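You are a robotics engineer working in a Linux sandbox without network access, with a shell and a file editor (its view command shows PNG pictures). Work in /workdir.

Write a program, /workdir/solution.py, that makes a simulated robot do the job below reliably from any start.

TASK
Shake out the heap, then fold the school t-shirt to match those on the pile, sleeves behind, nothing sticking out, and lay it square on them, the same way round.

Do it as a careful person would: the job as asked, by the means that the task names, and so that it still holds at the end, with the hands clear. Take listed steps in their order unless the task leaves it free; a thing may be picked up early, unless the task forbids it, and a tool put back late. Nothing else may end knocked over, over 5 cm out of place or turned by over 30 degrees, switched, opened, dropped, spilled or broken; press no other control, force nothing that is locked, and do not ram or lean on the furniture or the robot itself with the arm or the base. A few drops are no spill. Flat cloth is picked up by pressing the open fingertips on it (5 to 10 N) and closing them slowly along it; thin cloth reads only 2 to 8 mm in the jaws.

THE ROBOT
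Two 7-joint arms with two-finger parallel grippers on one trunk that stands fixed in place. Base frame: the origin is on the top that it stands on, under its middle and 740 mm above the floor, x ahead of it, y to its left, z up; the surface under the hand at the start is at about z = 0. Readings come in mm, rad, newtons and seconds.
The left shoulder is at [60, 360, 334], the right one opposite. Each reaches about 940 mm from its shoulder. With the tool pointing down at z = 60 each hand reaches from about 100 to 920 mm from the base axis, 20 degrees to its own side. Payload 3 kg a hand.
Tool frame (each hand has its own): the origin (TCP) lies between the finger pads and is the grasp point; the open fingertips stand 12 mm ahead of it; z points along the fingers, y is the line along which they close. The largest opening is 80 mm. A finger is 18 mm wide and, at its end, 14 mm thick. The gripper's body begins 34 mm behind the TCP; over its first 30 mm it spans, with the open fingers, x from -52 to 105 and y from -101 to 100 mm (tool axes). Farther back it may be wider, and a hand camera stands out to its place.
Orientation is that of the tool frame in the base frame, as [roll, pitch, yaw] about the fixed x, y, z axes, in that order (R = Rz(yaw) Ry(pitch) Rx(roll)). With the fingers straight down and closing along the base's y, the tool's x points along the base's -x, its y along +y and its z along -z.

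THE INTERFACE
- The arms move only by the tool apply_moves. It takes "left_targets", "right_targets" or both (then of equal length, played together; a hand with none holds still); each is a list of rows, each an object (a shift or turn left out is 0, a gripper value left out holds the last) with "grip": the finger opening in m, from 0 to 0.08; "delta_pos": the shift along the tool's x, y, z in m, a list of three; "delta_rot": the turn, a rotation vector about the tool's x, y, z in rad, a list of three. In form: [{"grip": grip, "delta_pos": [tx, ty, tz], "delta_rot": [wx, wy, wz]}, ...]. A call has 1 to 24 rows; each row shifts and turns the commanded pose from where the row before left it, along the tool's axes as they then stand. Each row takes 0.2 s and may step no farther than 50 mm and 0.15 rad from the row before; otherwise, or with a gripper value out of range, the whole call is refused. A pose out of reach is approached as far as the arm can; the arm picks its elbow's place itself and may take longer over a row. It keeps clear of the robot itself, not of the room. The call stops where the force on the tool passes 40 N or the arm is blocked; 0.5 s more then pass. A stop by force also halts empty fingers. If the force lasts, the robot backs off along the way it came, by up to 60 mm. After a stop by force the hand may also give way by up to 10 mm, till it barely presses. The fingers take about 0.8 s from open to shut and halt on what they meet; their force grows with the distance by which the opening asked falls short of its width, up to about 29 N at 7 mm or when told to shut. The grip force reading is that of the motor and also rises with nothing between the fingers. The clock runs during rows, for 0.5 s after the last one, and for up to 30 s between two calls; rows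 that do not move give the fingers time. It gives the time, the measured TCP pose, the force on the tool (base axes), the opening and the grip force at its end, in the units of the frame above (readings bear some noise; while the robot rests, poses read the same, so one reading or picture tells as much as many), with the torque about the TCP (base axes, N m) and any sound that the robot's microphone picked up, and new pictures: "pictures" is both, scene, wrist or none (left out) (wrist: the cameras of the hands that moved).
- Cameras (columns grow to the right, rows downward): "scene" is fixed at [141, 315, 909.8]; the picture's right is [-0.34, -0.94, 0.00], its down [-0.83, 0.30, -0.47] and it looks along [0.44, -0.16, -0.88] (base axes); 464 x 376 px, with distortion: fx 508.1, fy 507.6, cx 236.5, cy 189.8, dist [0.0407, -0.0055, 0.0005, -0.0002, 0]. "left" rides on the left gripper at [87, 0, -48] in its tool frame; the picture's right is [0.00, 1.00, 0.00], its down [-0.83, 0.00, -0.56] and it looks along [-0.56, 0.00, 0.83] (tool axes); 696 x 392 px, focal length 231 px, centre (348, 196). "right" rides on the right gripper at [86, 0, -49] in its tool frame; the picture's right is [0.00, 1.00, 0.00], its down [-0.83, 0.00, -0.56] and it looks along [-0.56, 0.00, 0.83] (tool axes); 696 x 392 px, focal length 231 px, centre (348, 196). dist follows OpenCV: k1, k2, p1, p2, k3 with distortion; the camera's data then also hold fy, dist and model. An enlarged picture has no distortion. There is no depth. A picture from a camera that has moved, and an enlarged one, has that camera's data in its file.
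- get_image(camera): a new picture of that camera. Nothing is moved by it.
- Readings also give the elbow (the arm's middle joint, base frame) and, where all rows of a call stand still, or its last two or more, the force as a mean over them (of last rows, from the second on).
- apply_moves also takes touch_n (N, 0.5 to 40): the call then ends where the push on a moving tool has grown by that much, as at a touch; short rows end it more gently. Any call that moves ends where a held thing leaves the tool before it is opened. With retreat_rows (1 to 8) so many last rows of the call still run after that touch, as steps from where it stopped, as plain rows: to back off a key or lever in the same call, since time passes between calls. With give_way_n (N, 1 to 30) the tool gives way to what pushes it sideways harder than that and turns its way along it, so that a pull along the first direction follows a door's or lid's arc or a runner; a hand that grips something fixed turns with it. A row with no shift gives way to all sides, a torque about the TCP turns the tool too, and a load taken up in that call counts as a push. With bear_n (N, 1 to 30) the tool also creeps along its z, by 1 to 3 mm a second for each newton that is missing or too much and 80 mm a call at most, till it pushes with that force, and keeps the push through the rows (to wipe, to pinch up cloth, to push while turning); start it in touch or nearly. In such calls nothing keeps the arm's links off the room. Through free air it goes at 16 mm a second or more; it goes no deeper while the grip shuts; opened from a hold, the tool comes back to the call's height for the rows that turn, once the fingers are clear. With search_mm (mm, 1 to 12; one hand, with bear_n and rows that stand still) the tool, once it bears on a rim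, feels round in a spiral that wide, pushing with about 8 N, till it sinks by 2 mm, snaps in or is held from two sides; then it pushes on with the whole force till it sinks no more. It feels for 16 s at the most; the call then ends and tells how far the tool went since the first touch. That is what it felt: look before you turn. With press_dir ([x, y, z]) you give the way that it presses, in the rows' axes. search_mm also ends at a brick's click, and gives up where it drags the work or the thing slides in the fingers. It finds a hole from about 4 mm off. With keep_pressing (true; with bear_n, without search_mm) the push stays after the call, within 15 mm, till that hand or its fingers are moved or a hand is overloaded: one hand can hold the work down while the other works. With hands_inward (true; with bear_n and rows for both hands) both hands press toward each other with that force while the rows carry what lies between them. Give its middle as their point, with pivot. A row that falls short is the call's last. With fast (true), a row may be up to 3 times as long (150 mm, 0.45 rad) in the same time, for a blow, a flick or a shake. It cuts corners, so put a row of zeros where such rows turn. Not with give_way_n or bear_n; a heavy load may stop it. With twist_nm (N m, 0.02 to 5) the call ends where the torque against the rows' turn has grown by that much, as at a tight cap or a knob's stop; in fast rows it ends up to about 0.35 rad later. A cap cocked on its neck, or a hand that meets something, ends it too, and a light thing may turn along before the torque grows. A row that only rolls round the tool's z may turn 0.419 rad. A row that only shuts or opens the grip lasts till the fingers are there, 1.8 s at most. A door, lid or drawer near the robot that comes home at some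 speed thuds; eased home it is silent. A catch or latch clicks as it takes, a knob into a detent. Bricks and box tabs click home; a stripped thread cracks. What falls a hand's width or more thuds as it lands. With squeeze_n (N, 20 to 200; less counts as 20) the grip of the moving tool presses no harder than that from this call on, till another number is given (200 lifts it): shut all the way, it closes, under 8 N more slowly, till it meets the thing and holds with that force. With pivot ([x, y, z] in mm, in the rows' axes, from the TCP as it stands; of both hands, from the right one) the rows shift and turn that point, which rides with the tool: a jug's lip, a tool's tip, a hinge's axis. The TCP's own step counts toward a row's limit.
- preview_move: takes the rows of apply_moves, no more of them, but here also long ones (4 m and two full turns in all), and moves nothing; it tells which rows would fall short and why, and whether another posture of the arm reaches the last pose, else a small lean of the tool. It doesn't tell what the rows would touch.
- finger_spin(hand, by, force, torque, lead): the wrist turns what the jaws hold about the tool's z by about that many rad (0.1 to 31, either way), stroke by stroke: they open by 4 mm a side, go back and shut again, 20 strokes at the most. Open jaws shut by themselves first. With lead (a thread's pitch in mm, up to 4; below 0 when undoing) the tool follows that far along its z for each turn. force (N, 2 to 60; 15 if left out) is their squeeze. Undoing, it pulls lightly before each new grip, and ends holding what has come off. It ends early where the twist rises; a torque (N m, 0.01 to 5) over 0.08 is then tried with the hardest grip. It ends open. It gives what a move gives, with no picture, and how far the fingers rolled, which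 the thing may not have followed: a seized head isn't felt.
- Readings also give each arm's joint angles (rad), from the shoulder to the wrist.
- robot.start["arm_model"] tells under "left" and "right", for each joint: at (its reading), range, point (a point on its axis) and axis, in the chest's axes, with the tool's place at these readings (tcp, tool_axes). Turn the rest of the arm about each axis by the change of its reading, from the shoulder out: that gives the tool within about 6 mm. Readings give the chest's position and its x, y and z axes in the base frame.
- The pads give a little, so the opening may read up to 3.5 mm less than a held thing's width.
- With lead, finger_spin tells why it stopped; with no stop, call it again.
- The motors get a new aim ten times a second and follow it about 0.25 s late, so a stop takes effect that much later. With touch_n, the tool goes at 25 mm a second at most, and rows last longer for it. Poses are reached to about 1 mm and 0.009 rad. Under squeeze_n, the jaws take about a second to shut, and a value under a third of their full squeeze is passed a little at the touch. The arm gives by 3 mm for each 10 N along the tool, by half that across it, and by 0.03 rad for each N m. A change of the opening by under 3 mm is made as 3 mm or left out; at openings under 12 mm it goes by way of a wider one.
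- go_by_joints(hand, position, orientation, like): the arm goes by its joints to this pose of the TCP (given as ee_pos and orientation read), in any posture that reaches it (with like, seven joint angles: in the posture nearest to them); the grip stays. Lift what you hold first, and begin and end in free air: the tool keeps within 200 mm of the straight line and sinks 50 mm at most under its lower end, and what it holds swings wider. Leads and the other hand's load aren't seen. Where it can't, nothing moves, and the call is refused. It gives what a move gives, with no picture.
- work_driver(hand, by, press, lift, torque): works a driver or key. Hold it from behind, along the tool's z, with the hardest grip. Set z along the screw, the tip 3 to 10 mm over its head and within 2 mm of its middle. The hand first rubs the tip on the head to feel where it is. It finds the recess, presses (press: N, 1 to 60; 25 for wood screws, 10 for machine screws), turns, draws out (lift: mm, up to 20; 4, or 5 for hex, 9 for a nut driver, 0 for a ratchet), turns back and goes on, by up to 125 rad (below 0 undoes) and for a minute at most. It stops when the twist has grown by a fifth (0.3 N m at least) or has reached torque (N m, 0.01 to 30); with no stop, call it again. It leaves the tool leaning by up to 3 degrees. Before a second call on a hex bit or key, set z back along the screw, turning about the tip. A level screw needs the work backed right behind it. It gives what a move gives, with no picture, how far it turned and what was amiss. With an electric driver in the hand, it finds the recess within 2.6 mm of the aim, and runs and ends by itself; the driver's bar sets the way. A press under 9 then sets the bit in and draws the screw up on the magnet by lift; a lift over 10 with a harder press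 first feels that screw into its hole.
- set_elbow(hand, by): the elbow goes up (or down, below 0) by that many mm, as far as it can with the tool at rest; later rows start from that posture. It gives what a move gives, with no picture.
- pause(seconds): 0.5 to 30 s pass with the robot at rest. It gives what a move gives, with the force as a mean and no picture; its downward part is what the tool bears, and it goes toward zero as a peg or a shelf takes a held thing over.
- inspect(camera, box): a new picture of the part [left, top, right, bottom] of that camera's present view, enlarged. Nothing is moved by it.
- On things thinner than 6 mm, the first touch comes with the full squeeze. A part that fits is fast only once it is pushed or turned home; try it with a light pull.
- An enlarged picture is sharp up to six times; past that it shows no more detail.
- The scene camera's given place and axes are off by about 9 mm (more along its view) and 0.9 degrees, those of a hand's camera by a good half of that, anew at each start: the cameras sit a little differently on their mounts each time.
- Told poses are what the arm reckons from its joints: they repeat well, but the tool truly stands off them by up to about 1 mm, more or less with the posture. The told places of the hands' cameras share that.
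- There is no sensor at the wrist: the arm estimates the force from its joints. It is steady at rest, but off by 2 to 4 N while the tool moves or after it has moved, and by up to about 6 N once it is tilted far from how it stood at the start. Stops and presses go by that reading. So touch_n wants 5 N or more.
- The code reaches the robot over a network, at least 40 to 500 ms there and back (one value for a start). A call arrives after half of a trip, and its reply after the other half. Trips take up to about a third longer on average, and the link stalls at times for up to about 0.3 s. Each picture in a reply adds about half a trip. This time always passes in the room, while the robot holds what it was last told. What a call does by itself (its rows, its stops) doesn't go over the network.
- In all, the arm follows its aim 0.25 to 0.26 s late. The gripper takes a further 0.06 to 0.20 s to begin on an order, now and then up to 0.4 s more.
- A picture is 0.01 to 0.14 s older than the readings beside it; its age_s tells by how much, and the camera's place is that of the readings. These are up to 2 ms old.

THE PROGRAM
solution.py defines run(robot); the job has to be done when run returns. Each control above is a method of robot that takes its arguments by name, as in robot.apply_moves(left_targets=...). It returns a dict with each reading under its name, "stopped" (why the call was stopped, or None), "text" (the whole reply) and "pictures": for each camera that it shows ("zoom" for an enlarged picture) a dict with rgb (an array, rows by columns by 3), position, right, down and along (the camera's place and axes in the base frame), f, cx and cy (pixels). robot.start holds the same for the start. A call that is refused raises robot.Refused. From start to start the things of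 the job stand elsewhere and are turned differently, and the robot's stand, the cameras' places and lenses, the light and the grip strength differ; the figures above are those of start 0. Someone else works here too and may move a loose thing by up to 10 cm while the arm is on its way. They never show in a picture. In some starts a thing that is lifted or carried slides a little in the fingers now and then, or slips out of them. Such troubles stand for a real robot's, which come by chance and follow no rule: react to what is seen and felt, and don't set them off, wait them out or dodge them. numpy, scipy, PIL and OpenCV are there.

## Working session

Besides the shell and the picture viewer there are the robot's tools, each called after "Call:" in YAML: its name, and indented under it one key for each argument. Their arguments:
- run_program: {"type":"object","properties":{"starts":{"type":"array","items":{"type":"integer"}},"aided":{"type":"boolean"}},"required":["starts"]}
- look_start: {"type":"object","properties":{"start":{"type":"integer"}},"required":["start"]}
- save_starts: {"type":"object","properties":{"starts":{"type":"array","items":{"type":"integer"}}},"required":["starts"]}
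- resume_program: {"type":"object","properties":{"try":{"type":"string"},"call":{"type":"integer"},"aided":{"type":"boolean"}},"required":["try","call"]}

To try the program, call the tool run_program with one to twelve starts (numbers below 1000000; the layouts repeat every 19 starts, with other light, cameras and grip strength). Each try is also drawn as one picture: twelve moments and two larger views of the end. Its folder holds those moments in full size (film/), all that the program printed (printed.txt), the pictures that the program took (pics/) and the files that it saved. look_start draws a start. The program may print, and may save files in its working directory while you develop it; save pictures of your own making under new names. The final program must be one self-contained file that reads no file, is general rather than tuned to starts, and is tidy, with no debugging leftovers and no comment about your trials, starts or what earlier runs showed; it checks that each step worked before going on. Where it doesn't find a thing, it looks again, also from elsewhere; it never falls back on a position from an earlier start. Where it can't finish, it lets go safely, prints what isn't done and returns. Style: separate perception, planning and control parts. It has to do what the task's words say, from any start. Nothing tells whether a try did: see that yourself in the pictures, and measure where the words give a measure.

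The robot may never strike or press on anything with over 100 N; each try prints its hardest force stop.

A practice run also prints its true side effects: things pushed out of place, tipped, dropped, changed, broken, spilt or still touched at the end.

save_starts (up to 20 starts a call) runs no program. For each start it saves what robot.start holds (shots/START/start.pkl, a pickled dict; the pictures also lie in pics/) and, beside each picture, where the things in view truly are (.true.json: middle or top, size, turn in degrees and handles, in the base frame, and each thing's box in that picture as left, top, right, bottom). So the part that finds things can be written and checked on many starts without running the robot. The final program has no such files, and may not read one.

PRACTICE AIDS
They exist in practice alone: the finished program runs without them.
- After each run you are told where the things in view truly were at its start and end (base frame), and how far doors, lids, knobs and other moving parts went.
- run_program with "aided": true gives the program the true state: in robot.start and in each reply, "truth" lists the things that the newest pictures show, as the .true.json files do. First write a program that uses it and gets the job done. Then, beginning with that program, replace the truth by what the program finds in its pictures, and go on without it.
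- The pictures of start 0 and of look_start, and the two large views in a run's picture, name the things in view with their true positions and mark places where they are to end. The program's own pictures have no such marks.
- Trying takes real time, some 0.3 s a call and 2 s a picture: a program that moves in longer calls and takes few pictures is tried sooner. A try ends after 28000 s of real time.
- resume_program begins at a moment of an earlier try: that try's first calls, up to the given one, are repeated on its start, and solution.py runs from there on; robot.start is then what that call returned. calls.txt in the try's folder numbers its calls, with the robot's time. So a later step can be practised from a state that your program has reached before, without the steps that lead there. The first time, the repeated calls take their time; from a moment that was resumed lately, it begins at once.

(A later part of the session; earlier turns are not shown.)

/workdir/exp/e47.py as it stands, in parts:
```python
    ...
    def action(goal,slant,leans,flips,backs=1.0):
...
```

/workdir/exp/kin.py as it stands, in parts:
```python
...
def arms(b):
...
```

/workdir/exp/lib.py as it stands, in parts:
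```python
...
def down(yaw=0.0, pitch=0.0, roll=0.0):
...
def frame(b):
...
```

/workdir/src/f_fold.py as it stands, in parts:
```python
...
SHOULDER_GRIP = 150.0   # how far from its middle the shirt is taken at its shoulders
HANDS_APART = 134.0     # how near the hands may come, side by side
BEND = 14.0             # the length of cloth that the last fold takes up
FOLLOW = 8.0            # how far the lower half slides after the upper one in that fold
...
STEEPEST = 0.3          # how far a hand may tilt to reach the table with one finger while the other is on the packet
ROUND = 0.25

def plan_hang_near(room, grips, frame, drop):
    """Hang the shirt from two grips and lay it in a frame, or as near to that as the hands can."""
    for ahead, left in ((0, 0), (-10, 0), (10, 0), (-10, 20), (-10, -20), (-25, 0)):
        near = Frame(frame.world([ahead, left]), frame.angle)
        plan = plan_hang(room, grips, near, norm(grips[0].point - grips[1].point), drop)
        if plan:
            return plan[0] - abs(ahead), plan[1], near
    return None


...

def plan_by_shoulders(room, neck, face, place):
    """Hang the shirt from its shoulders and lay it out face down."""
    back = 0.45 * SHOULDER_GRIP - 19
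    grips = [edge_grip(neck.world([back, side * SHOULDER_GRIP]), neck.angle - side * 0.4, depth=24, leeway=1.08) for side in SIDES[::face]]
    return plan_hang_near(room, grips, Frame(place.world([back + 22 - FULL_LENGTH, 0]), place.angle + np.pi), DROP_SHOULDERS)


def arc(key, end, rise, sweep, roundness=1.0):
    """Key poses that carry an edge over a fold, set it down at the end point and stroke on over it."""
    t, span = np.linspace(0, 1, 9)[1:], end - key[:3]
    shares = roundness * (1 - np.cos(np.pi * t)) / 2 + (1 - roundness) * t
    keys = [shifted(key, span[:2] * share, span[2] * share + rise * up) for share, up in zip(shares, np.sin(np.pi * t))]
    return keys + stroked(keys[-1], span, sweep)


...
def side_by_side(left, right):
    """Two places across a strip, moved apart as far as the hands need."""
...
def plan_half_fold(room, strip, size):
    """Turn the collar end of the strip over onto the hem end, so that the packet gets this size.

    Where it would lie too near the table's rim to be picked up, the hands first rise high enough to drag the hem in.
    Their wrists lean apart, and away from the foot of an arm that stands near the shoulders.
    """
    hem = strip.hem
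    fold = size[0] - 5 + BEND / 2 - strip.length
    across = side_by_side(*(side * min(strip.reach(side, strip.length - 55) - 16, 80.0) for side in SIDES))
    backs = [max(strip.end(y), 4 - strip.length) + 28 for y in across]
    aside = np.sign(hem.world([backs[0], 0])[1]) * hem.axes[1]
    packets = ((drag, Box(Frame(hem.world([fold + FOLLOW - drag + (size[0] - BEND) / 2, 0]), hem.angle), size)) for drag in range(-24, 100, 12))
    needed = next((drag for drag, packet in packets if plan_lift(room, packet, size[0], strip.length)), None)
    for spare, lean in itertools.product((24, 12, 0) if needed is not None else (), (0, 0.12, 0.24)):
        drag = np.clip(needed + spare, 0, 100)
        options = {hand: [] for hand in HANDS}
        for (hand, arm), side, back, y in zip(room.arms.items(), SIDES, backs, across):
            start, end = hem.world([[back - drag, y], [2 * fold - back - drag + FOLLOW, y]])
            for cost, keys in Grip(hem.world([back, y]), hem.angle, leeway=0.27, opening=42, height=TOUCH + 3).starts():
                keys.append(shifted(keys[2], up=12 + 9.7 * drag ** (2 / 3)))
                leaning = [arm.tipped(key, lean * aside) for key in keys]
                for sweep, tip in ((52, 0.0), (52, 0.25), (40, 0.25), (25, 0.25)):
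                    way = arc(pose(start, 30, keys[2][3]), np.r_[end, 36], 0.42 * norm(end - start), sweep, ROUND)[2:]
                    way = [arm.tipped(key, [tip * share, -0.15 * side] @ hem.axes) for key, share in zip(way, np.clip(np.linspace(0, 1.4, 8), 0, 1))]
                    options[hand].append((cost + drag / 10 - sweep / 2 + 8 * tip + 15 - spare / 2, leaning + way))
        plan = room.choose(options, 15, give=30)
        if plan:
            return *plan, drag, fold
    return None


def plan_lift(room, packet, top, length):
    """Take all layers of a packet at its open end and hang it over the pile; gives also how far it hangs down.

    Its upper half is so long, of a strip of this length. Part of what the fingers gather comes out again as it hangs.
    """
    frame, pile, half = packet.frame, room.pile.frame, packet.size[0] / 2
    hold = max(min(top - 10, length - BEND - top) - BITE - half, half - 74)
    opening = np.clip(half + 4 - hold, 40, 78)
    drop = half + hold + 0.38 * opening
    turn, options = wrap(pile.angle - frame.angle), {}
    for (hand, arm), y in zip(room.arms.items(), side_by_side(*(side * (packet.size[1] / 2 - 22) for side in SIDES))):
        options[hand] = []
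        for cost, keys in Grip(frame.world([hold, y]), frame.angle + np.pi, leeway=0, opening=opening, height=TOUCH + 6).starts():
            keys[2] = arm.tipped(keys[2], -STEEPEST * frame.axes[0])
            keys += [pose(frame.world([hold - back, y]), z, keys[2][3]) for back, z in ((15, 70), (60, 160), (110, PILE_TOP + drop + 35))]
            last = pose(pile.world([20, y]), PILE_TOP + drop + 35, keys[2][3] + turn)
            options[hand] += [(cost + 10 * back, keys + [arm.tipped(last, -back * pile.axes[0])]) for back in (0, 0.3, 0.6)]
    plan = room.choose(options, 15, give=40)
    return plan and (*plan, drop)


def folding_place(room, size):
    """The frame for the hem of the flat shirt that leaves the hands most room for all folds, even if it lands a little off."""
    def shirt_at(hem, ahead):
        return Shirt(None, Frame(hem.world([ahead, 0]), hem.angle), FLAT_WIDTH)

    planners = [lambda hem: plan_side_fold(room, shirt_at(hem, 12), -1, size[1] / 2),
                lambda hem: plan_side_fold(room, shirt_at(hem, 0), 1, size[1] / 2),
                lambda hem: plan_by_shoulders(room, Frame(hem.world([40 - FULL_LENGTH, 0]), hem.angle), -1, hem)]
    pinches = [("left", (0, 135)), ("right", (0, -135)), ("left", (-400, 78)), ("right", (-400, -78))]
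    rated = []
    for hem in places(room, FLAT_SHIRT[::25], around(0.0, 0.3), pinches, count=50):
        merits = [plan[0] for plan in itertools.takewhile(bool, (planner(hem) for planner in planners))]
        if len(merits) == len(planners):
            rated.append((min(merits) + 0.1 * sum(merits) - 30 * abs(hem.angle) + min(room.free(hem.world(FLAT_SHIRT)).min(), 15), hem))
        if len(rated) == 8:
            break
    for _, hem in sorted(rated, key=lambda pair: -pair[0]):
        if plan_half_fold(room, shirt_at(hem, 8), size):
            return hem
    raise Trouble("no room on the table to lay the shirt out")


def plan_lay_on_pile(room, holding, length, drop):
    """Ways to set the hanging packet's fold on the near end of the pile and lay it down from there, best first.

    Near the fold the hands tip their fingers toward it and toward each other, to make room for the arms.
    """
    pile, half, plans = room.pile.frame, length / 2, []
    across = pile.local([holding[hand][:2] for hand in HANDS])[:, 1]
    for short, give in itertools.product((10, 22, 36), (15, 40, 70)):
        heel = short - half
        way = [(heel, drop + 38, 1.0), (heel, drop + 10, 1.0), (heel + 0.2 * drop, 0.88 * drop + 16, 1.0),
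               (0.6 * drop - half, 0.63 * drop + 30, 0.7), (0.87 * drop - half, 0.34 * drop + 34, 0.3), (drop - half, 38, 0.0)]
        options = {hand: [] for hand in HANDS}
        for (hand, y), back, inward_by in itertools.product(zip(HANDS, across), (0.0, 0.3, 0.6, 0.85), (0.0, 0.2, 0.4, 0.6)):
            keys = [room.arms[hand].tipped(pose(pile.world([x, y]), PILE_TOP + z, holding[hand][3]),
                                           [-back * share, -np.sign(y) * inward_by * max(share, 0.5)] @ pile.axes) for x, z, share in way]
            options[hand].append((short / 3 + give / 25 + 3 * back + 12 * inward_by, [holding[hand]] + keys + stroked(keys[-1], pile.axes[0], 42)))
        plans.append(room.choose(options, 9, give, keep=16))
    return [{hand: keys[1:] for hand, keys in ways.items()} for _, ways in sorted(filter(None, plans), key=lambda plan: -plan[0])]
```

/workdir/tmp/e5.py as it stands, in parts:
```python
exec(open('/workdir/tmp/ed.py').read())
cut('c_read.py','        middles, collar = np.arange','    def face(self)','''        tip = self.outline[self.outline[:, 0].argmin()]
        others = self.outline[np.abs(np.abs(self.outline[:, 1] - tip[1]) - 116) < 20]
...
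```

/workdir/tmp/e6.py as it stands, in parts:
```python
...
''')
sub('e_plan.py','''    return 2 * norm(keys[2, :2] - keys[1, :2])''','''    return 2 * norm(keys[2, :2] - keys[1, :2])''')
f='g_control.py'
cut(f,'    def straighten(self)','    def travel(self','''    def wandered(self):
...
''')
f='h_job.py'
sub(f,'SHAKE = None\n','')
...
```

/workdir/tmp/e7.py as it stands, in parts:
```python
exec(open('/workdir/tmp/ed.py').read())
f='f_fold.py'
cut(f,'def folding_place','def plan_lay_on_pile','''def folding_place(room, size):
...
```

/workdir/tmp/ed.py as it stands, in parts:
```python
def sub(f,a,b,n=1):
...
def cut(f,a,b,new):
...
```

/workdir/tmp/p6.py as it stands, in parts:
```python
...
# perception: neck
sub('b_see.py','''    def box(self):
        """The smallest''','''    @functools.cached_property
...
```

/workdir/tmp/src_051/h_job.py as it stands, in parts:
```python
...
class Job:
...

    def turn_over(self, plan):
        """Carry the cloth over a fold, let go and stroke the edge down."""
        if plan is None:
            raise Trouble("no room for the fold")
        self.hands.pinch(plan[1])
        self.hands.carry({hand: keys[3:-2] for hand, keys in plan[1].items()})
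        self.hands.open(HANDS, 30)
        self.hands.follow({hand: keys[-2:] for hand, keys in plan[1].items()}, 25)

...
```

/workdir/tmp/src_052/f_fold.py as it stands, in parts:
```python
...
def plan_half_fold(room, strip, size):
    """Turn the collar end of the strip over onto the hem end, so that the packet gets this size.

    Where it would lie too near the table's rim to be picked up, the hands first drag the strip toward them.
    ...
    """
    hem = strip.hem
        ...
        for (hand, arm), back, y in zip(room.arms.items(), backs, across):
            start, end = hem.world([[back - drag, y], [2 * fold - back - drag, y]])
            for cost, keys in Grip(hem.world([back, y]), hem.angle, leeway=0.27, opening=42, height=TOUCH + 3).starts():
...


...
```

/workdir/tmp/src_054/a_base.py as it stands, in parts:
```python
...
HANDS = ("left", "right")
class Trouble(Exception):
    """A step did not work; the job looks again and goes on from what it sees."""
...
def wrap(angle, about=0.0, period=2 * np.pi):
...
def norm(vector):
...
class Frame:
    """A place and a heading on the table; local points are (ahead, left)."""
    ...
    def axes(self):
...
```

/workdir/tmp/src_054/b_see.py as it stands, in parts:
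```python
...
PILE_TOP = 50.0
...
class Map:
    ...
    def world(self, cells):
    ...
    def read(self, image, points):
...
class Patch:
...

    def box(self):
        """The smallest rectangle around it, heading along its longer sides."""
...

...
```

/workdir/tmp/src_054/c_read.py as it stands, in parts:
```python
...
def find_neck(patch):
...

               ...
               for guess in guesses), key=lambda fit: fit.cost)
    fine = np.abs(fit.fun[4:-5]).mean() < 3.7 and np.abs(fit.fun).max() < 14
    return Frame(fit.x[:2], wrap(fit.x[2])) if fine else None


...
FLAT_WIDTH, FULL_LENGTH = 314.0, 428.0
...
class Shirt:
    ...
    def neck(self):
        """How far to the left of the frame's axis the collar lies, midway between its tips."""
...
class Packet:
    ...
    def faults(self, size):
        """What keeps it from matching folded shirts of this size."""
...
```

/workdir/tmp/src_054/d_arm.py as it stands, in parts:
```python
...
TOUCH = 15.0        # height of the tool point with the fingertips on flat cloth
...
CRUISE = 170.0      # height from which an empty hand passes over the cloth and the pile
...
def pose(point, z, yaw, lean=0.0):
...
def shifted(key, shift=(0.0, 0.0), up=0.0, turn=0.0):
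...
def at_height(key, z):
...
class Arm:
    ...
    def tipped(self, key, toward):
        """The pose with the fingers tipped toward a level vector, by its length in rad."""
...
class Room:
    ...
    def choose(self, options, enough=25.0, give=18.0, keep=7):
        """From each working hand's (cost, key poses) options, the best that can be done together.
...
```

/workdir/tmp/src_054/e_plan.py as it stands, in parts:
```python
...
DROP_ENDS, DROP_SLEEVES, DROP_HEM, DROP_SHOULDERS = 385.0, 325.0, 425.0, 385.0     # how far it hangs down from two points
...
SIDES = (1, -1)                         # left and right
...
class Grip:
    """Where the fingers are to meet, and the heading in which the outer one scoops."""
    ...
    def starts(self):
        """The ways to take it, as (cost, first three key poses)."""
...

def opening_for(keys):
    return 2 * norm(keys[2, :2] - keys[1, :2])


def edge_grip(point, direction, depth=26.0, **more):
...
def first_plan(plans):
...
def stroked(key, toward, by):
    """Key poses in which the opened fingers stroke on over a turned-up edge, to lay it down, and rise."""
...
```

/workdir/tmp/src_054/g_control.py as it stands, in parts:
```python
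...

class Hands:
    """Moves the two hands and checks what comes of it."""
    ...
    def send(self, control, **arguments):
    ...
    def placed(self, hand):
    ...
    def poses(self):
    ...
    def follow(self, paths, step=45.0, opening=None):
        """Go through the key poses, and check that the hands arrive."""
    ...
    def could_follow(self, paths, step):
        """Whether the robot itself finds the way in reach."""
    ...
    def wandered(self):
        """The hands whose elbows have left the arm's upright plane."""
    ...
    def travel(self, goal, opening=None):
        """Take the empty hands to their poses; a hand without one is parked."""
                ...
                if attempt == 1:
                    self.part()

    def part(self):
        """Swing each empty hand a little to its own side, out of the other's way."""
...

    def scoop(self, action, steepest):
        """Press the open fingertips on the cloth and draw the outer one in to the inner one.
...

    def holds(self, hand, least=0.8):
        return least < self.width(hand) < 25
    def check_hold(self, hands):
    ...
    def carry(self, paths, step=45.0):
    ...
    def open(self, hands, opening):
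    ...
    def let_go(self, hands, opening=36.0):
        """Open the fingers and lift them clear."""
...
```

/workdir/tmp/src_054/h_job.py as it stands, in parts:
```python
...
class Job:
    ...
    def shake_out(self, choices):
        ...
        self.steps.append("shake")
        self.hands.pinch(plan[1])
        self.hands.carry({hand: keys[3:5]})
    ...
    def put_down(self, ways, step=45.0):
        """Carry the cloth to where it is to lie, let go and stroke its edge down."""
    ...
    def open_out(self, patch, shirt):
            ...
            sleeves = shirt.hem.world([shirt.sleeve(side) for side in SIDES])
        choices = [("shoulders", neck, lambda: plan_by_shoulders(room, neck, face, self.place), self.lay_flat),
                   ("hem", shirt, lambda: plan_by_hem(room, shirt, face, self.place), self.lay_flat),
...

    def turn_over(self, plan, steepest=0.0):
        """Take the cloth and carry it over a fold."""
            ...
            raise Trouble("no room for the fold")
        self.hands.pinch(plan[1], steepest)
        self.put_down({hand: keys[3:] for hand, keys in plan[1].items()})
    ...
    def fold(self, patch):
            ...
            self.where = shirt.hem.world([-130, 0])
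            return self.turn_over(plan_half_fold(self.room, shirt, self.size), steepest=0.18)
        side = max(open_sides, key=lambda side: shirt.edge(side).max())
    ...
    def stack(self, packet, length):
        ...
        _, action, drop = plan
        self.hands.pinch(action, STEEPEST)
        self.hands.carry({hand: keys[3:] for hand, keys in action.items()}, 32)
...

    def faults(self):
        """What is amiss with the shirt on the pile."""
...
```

```bash
cd /workdir; cat > tmp/e8.py <<'EOF'
exec(open('/workdir/tmp/ed.py').read())
f='c_read.py'
sub(f,'fine = np.abs(fit.fun[4:-5]).mean() < 3.7 and np.abs(fit.fun).max() < 14','fine = np.abs(fit.fun[4:-5]).mean() < 3.7 and fit.fun[2:-3].min() > -8.5 and np.abs(fit.fun).max() < 26')
sub('b_see.py','''    def box(self):''','''    def nearest(self, point):
        return self.ring[norm(self.ring - point).argmin()]

    def box(self):''')
f='f_fold.py'
cut(f,'BEND = 14.0','def plan_hang_near','''BEND = 22.0             # the length of cloth that the last fold takes up
BITE = 40.0             # how much of each layer the fingers need to lift the packet
TILT = 0.22             # lets one finger reach the table while the other stands on the packet
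APART = 0.13            # how far hands that work side by side lean away from each other


''')
cut(f,'def plan_by_shoulders','def arc(','''def plan_by_shoulders(room, neck, face, place, patch=None):
    """Hang the shirt from its shoulders and lay it out face down."""
    back = 0.45 * SHOULDER_GRIP - 19
    grips = []
    for side in SIDES[::face]:
        point = neck.world([back, side * SHOULDER_GRIP])
        grips.append(edge_grip(patch.nearest(point) if patch else point, neck.angle - side * 0.4, depth=24, leeway=1.08))
    return plan_hang_near(room, grips, Frame(place.world([back + 22 - FULL_LENGTH, 0]), place.angle + np.pi), DROP_SHOULDERS)


''')
sub(f,'fold = size[0] - 5 + BEND / 2 - strip.length','fold = size[0] + 16 - strip.length')
sub(f,'hem.world([fold + FOLLOW - drag + (size[0] - BEND) / 2, 0])','hem.world([fold - drag + size[0] / 2, 0])')
sub(f,'2 * fold - back - drag + FOLLOW, y]','2 * fold - back - drag, y]')
sub(f,'sweep, ROUND)[2:]','sweep, 0.0)[2:]')
sub(f,'[tip * share, -0.15 * side] @ hem.axes','[tip * share, -APART * side] @ hem.axes')
cut(f,'    frame, pile, half = packet.frame','def folding_place','''    frame, pile, half = packet.frame, room.pile.frame, packet.size[0] / 2
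    opening = np.clip(2 * half + BITE - min(top - 10, length - BEND - top), 44, 78)
    drop = 2 * half - opening + 6
    turn, high, options = wrap(pile.angle - frame.angle), PILE_TOP + drop + 55, {}
    for (hand, arm), side, y in zip(room.arms.items(), SIDES, side_by_side(*(side * (packet.size[1] / 2 - 22) for side in SIDES))):
        options[hand] = []
        for cost, keys in Grip(frame.world([half - opening, y]), frame.angle + np.pi, leeway=0, opening=opening, height=TOUCH + 8).starts():
            last = pose(pile.world([20, y]), high, keys[2][3] + turn)
            keys += [at_height(keys[2] + share * (last - keys[2]), z) for share, z in ((0.02, 70), (0.14, 160), (0.33, high))]
            keys = [arm.tipped(key, [-TILT, -APART * side] @ frame.axes) for key in keys]
            options[hand] += [(cost + 10 * back, keys + [arm.tipped(last, [-back, -APART * side] @ pile.axes)]) for back in (0, 0.3, 0.6)]
    plan = room.choose(options, 15, give=40)
    return plan and (*plan, drop)


''')
sub(f,'''Its upper half is so long, of a strip of this length. Part of what the fingers gather comes out again as it hangs.''','''Its upper half is so long, of a strip of this length.''')
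cut(f,'    for short, give in itertools.product((10, 22, 36)',None,'''    for short, tips in itertools.product((8, 22, 36), itertools.product((0.2, 0.4, 0.6), (0.0, 0.2, 0.4))):
        heel = short - half
        way = [(heel, drop + 48, 1.0), (heel, drop + 16, 1.0), (heel + 0.2 * drop, 0.88 * drop + 20, 1.0),
               (0.6 * drop - half, 0.63 * drop + 30, 0.7), (0.87 * drop - half, 0.34 * drop + 34, 0.3), (drop - half, 38, 0.0)]
        options = {hand: [] for hand in HANDS}
        for (hand, y, tip), back in itertools.product(zip(HANDS, across, tips), (0.0, 0.3, 0.6, 0.85)):
            keys = [room.arms[hand].tipped(pose(pile.world([x, y]), PILE_TOP + z, holding[hand][3]),
                                           [-back * share, -np.sign(y) * tip * max(share, 0.6)] @ pile.axes) for x, z, share in way]
            options[hand].append((short / 3 + 3 * back + 6 * tip, [holding[hand]] + keys + stroked(keys[-1], pile.axes[0], 52)))
        plans.append(room.choose(options, 25, 60))
    return [{hand: keys[1:] for hand, keys in ways.items()} for _, ways in sorted(filter(None, plans), key=lambda plan: -plan[0])]
''')
# the half fold's fingers are tilted too
sub(f,'''                leaning = [arm.tipped(key, lean * aside) for key in keys]''','''                leaning = [arm.tipped(key, lean * aside + TILT / 2 * hem.axes[0]) for key in keys]''')
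sub(f,'opening=42, height=TOUCH + 3)','opening=42, height=TOUCH + 5)')
f='g_control.py'
cut(f,'    def scoop(self','    def holds','''    def scoop(self, action):
        """Press the open fingertips on the cloth and draw the outer one in to the inner one, along the table."""
        self.follow({hand: [shifted(keys[1], up=up) for up in (25, 6)] for hand, keys in action.items()})
        steps, rows = int(max(map(opening_for, action.values())) / 12 + 1), {}
        for hand, keys in action.items():
            turn, opening = self.placed(hand)[1], opening_for(keys) / 1000
            level = turn[:, 1] * np.sign(turn[:, 1] @ (keys[2] - keys[1])[:3]) * [1, 1, -SINK]
            closing = [{"grip": opening * share, "delta_pos": list(level @ turn * opening / 2 / steps)} for share in np.linspace(1, 0, steps + 1)[1:]]
            rows[hand + "_targets"] = [{"grip": opening}] * (3 + 2 * (steps > 4)) + closing + [{"grip": 0.0, "delta_pos": [1e-5, 0, 0]}] * 2
        self.shut |= set(action)
        self.send("apply_moves", bear_n=6.5, **rows)

    def approach(self, action, one_by_one):
        """Bring the open hands over the cloth, their arms upright."""
        goal, opening = {hand: keys[0] for hand, keys in action.items()}, {hand: opening_for(keys) for hand, keys in action.items()}
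        if one_by_one:
            self.travel({"left": at_height(goal["left"], CRUISE + 10)})
        self.travel(goal, opening)
        if set(self.wandered()) & set(action):
            self.travel(goal, opening)

    def pinch(self, action, one_by_one=False):
        """Take hold of the cloth; a hand that gets too little of it tries once more, a little farther in."""
        self.approach(action, one_by_one)
        self.scoop(action)
        again = {hand: keys + 0.4 * (keys[2] - keys[1]) * [1, 1, 0, 0, 0, 0] for hand, keys in action.items() if not self.holds(hand, 1.75)}
        if again:
            self.follow({hand: [shifted(self.pose(hand), up=8)] for hand in again})
            self.let_go(again, max(map(opening_for, again.values())))
            self.scoop(again)
        self.check_hold(action)

''')
sub(f,'class Hands:','SINK = 0.8\n\n\nclass Hands:')
f='h_job.py'
sub(f,'def turn_over(self, plan, steepest=0.0)','def turn_over(self, plan)')
sub(f,'self.hands.pinch(plan[1], steepest)','self.hands.pinch(plan[1])')
sub(f,', steepest=0.18)',')')
sub(f,'plan_by_shoulders(room, neck, face, self.place)','plan_by_shoulders(room, neck, face, self.place, patch)')
cut(f,'        self.hands.pinch(action, STEEPEST)','    def faults(self)','''        self.hands.pinch(action, one_by_one=True)
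        self.hands.carry({hand: keys[3:] for hand, keys in action.items()}, 32)
        ways = plan_lay_on_pile(self.room, self.hands.poses(), packet.box.size[0], drop)
        way = first_plan(way for way in ways if self.hands.could_follow(part(way, 0, -2), 36))
        if way is None:
            self.hands.carry({hand: [*keys[5:2:-1], shifted(keys[2], up=10)] for hand, keys in action.items()}, 30)
            raise Trouble("the arms can't reach down onto the pile")
        self.on_pile = True
        self.hands.carry(part(way, 0, 1), 20)
        self.hands.send("pause", seconds=1.0)
        way = first_plan(way for way in [way] + ways if self.hands.could_follow(part(way, 1, -2), 24)) or way
        self.steps.append("stack")
        self.put_down(part(way, 1), 24)

''')
sub('e_plan.py','def opening_for(keys):','''def part(action, first, last=None):
    return {hand: keys[first:last] for hand, keys in action.items()}


def opening_for(keys):''')
sub('g_control.py','self.part()','self.separate()'); sub('g_control.py','def part(self)','def separate(self)')
s=open('/workdir/src/h_job.py').read()
import re
s=re.sub(r'\{hand: keys\[(-?\d*):(-?\d*)\] for hand, keys in ([\w\[\]]+)\.items\(\)\}',lambda m:f"part({m[3]}, {m[1] or 0}"+(f", {m[2]})" if m[2] else ")"),s)
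open('/workdir/src/h_job.py','w').write(s)
EOF
python3 tmp/e8.py; grep -n "part(" src/h_job.py; grep -n "uneven\|tipped = " src/d_arm.py
```

```text
162:        self.hands.carry(part(ways, 0, -2), step)
165:            self.hands.follow(part(ways, -2), 25)
170:        self.hands.carry(part(ways, -6, -5))
172:        self.put_down(part(ways, -5))
177:        self.hands.carry(part(action, 3, 7))
184:        self.hands.carry(part(action, 3, 7))
219:        self.put_down(part(plan[1], 3))
264:        self.hands.carry(part(action, 3), 32)
266:        way = first_plan(way for way in ways if self.hands.could_follow(part(way, 0, -2), 36))
271:        self.hands.carry(part(way, 0, 1), 20)
273:        way = first_plan(way for way in [way] + ways if self.hands.could_follow(part(way, 1, -2), 24)) or way
275:        self.put_down(part(way, 1), 24)
200:        uneven = (np.abs(arm.rotation(dense)[..., 2, 1]) > 0.05) | (np.abs(dense[..., 4]) > 0.3)
201:        tipped = (uneven & (dense[..., 2] < TOUCH + 4)).any(-1)
```

```bash
cd /workdir; ls; wc -l src/*.py; cat mk.sh; cat exp/e43.py; cat dev/hooks.py dev/trace.py
```

```text
__pycache__
cat.py
dev
exp
grid.py
mk.sh
mont.py
pics
runs
shots
solution.py
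src
start0
tmp
   79 src/a_base.py
  222 src/b_see.py
  202 src/c_read.py
  271 src/d_arm.py
  204 src/e_plan.py
  174 src/f_fold.py
  211 src/g_control.py
  332 src/h_job.py
 1695 total
#!/bin/bash
cat /workdir/src/*.py "$@" > /workdir/solution.py; python3 -m py_compile /workdir/solution.py
def main(spy):
    global TIME_ALLOWED, ROUND, FOLLOW
    TIME_ALLOWED=240
    v=variant(); ROUND=(0.0,0.35)[v%2]
    log('VAR ROUND',ROUND)
    _run(spy)


# dev hooks
import builtins, pickle, time, traceback, os
np.set_printoptions(precision=1, suppress=True, linewidth=200)
T0=time.time()
def log(*a):
    with open('log.txt','a') as f: builtins.print(*a,file=f)
class Spy:
    def __init__(s,robot): s.r=robot; s.start=robot.start; s.Refused=robot.Refused; s.n=0; s.truth={}; s.note(robot.start)
    def note(s,r):
        for t in r.get('truth') or []:
            k=t['name']
            if k.startswith('folded'): k+=' top' if t['centre'][2]>30 else ' low'
            s.truth['shirt' if 'own_corners' in t else k]=t
    def __getattr__(s,name):
        def f(**kw):
            r=getattr(s.r,name)(**kw); s.n+=1; s.note(r)
            if name=='preview_move': log('   ',r['text'][:300].replace('\n','|')); return r
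            if name not in('get_image','inspect'):
                hs=[h for h in HANDS if h+'_targets' in kw or kw.get('hand')==h]
                log(f"#{s.n} {name[:5]} {[k for k in kw if 'targets' not in k and k not in('position','orientation','like')] or ''} t={r['time']:.0f}/{time.time()-T0:.0f}",*[f"{h[0]}:{np.round(r[h+'_ee_pos']).astype(int)} F{np.round(r[h+'_wrist_force']).astype(int)} w{r[h+'_grip_width']} q{np.round(r[h+'_joint angles'],1) if abs(r[h+'_joint angles'][2])>0.9 or 'approach' in r['text'] else ''}" for h in hs],(r['stopped'] or '')[:150],*[l[:200] for l in r['text'].split('\n') if 'approach' in l])
            return r
        return f
def keep(name,patch,spy,**more):
    pickle.dump(dict(origin=patch.plan.frame.origin,half=patch.plan.half,step=patch.plan.step,rgb=np.clip(patch.rgb,0,255).astype('u1'),mask=np.packbits(patch.mask),truth=dict(spy.truth),call=spy.n,**more),open(name+'.pkl','wb'))
def resumed(robot,k=16):
    if 'arm_model' not in robot.start:
        st=pickle.load(open(f'/workdir/shots/{k}/start.pkl','rb'))
        for key in ('arm_model','chest axes','chest position'): robot.start[key]=st[key]
    return Spy(robot)
def shirt(spy):
    t=spy.truth.get('shirt')
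    if t: log('   shirt',t['own_corners'],'neck',t['neck'],'open',t['lies_open'],'top',t['top_z'],'c',t['centre'],[(k[-3:],v['centre'][:2],v.get('turn')) for k,v in spy.truth.items() if k.startswith('folded')])
def snap(name,picture,centre,half,z,step=1.0):
    rgb,_=Map(Frame(np.array(centre,float),0.0),half,step).draw(picture,z); cv2.imwrite(name+'.png',np.clip(rgb,0,255).astype('u1')[::-1,::-1,::-1])
def variant():
    k=0
    while True:
        try: os.mkdir(f'/workdir/tmp/var{k}'); log('VARIANT',k); return k
        except FileExistsError: k+=1
def job_from(spy,folder,view):
    d=pickle.load(open(f'/workdir/runs/{folder}/{view}.pkl','rb')); r=d['room']; job=Job(spy)
    job.room.table=Box(Frame(r[0],r[1]),r[2]); job.room.pile=Box(Frame(r[3],r[4]),r[5]); job.size=r[5]+SOFT_EDGE; job.steps=list(d['steps'])
    n=d['rgb'].shape[0]; p=Patch(Map(Frame(d['origin'],0.0),d['half'],d['step']),d['rgb'].astype('f4'),np.unpackbits(d['mask'])[:n*n].reshape(n,n).astype(bool),True)
    job.where=p.centre; job.place=Frame(np.array([570.,0]),0.); spy.truth.update(d['truth']); job.hands.mounts.update(d.get('mounts',{})); return job,p
def local_truth(spy,frame,tag):
    t=spy.truth['shirt']; P=np.array(t['own_corners']+[t['neck'],t['centre']],float)
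    log('  ',tag,*[f"{n}{np.round(np.r_[frame.local(q[:2]),q[2]]).astype(int)}" for n,q in zip(('H0','H1','S2','S3','N','C'),P)],'top',t['top_z'])
_run=run
def run(robot):
    spy=Spy(robot) if 'arm_model' in robot.start else resumed(robot); count=[0]; depth=[0]
    global print
    def print(*a): builtins.print(*a); log('PRINT',*a)
    def wrap_look(name):
        old=getattr(Job,name)
        def f(self,*a):
            p=old(self,*a); k=count[0]; count[0]+=1
            keep(f'v{k:02d}',p,spy,steps=list(self.steps),kind=name,mounts=self.hands.mounts,room=(self.room.table.frame.origin,self.room.table.frame.angle,self.room.table.size,self.room.pile.frame.origin,self.room.pile.frame.angle,self.room.pile.size))
            name=='look_at_pile' and 'shirt' in spy.truth and self.on_pile and local_truth(spy,self.room.pile.frame,'ONPILE')
            log(f'LOOK v{k:02d} {name}{a} call {spy.n} t={self.hands.reading["time"]:.0f} after {self.steps[-1:]} area {p.area:.0f}'); shirt(spy)
            try:
                s=find_shirt(p); q=find_packet(p)
                if s: log(f'   SHIRT hem {s.hem.origin} {s.hem.angle:.2f} w {s.width:.0f} L {s.length:.0f} face {s.face()} flat {s.is_flat(0)} corners {[round(norm(s.corner(q)-[0,q*s.width/2])) for q in SIDES]} neck {s.neck():.0f} sleeves {s.sleeve(1)} {s.sleeve(-1)}')
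                if q: log(f'   PACKET {q.box.frame.origin} {np.degrees(q.box.frame.angle):.1f} {q.box.size} excess {q.excess:.0f} disc {q.disc} fill {p.area/q.box.size.prod():.2f}',self.size is not None and q.faults(self.size))
            except Exception: log(traceback.format_exc())
            return p
        setattr(Job,name,f)
    wrap_look('look'); wrap_look('look_at_pile')
    def wrap_fn(name,show):
        old=globals()[name]
        def f(*a,**k):
            t=time.time(); depth[0]+=1
            try: r=old(*a,**k)
            finally: depth[0]-=1
            if not depth[0]: log(f'   {name} {time.time()-t:.1f}s',r and show(r))
            return r
        globals()[name]=f
    wrap_fn('folding_place',lambda q:(q.origin,round(q.angle,2))); wrap_fn('plan_lay_on_pile',len); wrap_fn('plan_half_fold',lambda r:(round(r[0]),{h:k[[2,-3],:2].round().tolist() for h,k in r[1].items()},'drag',r[2],'fold',round(r[3]))); wrap_fn('find_neck',lambda q:(q.origin,round(q.angle,2))); wrap_fn('plan_lift',lambda r:(round(r[0]),{h:k[2] for h,k in r[1].items()},r[2]))
    wrap_fn('plan_side_fold',lambda r:(round(r[0]),{h:k[2] for h,k in r[1].items()})); wrap_fn('plan_spread',lambda r:(r[2].origin,round(r[2].angle,2))); wrap_fn('realign',lambda r:(r.hem.origin,round(r.hem.angle,2),round(r.length),r.reach(1,np.arange(20,400,40)),r.reach(-1,np.arange(20,400,40))))
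    for nm in ('lay_flat','spread'):
        def mk(old,nm):
            def f(self,a,fr,*m): log('   STEP',self.steps[-1],fr.origin,round(fr.angle,2),{h:np.round(self.room.arms[h].eased(k[2]),2) for h,k in a.items()}); return old(self,a,fr,*m)
            return f
        setattr(Job,nm,mk(getattr(Job,nm),nm))
    old_cf=Hands.could_follow
    def cf(self,paths,step): r=old_cf(self,paths,step); log('   PREVIEW',r,{h:np.round(k[1],2).tolist() for h,k in paths.items()}); return r
    Hands.could_follow=cf
    old_put=Job.put_down
    def put(self,ways,*a):
        if self.on_pile:
            for h in HANDS: spy.get_image(camera=h)
            local_truth(spy,self.room.pile.frame,'HANGING')
        return old_put(self,ways,*a)
    Job.put_down=put
    old_line=Job.fold_line
    def fl(self,s,side): r=old_line(self,s,side); log('   LINE',side,r,'edges',s.edge(1),s.edge(-1)); return r
    Job.fold_line=fl
    try: (globals().get('main') or _run)(spy)
    except Exception: log(traceback.format_exc())
    log('END')
```

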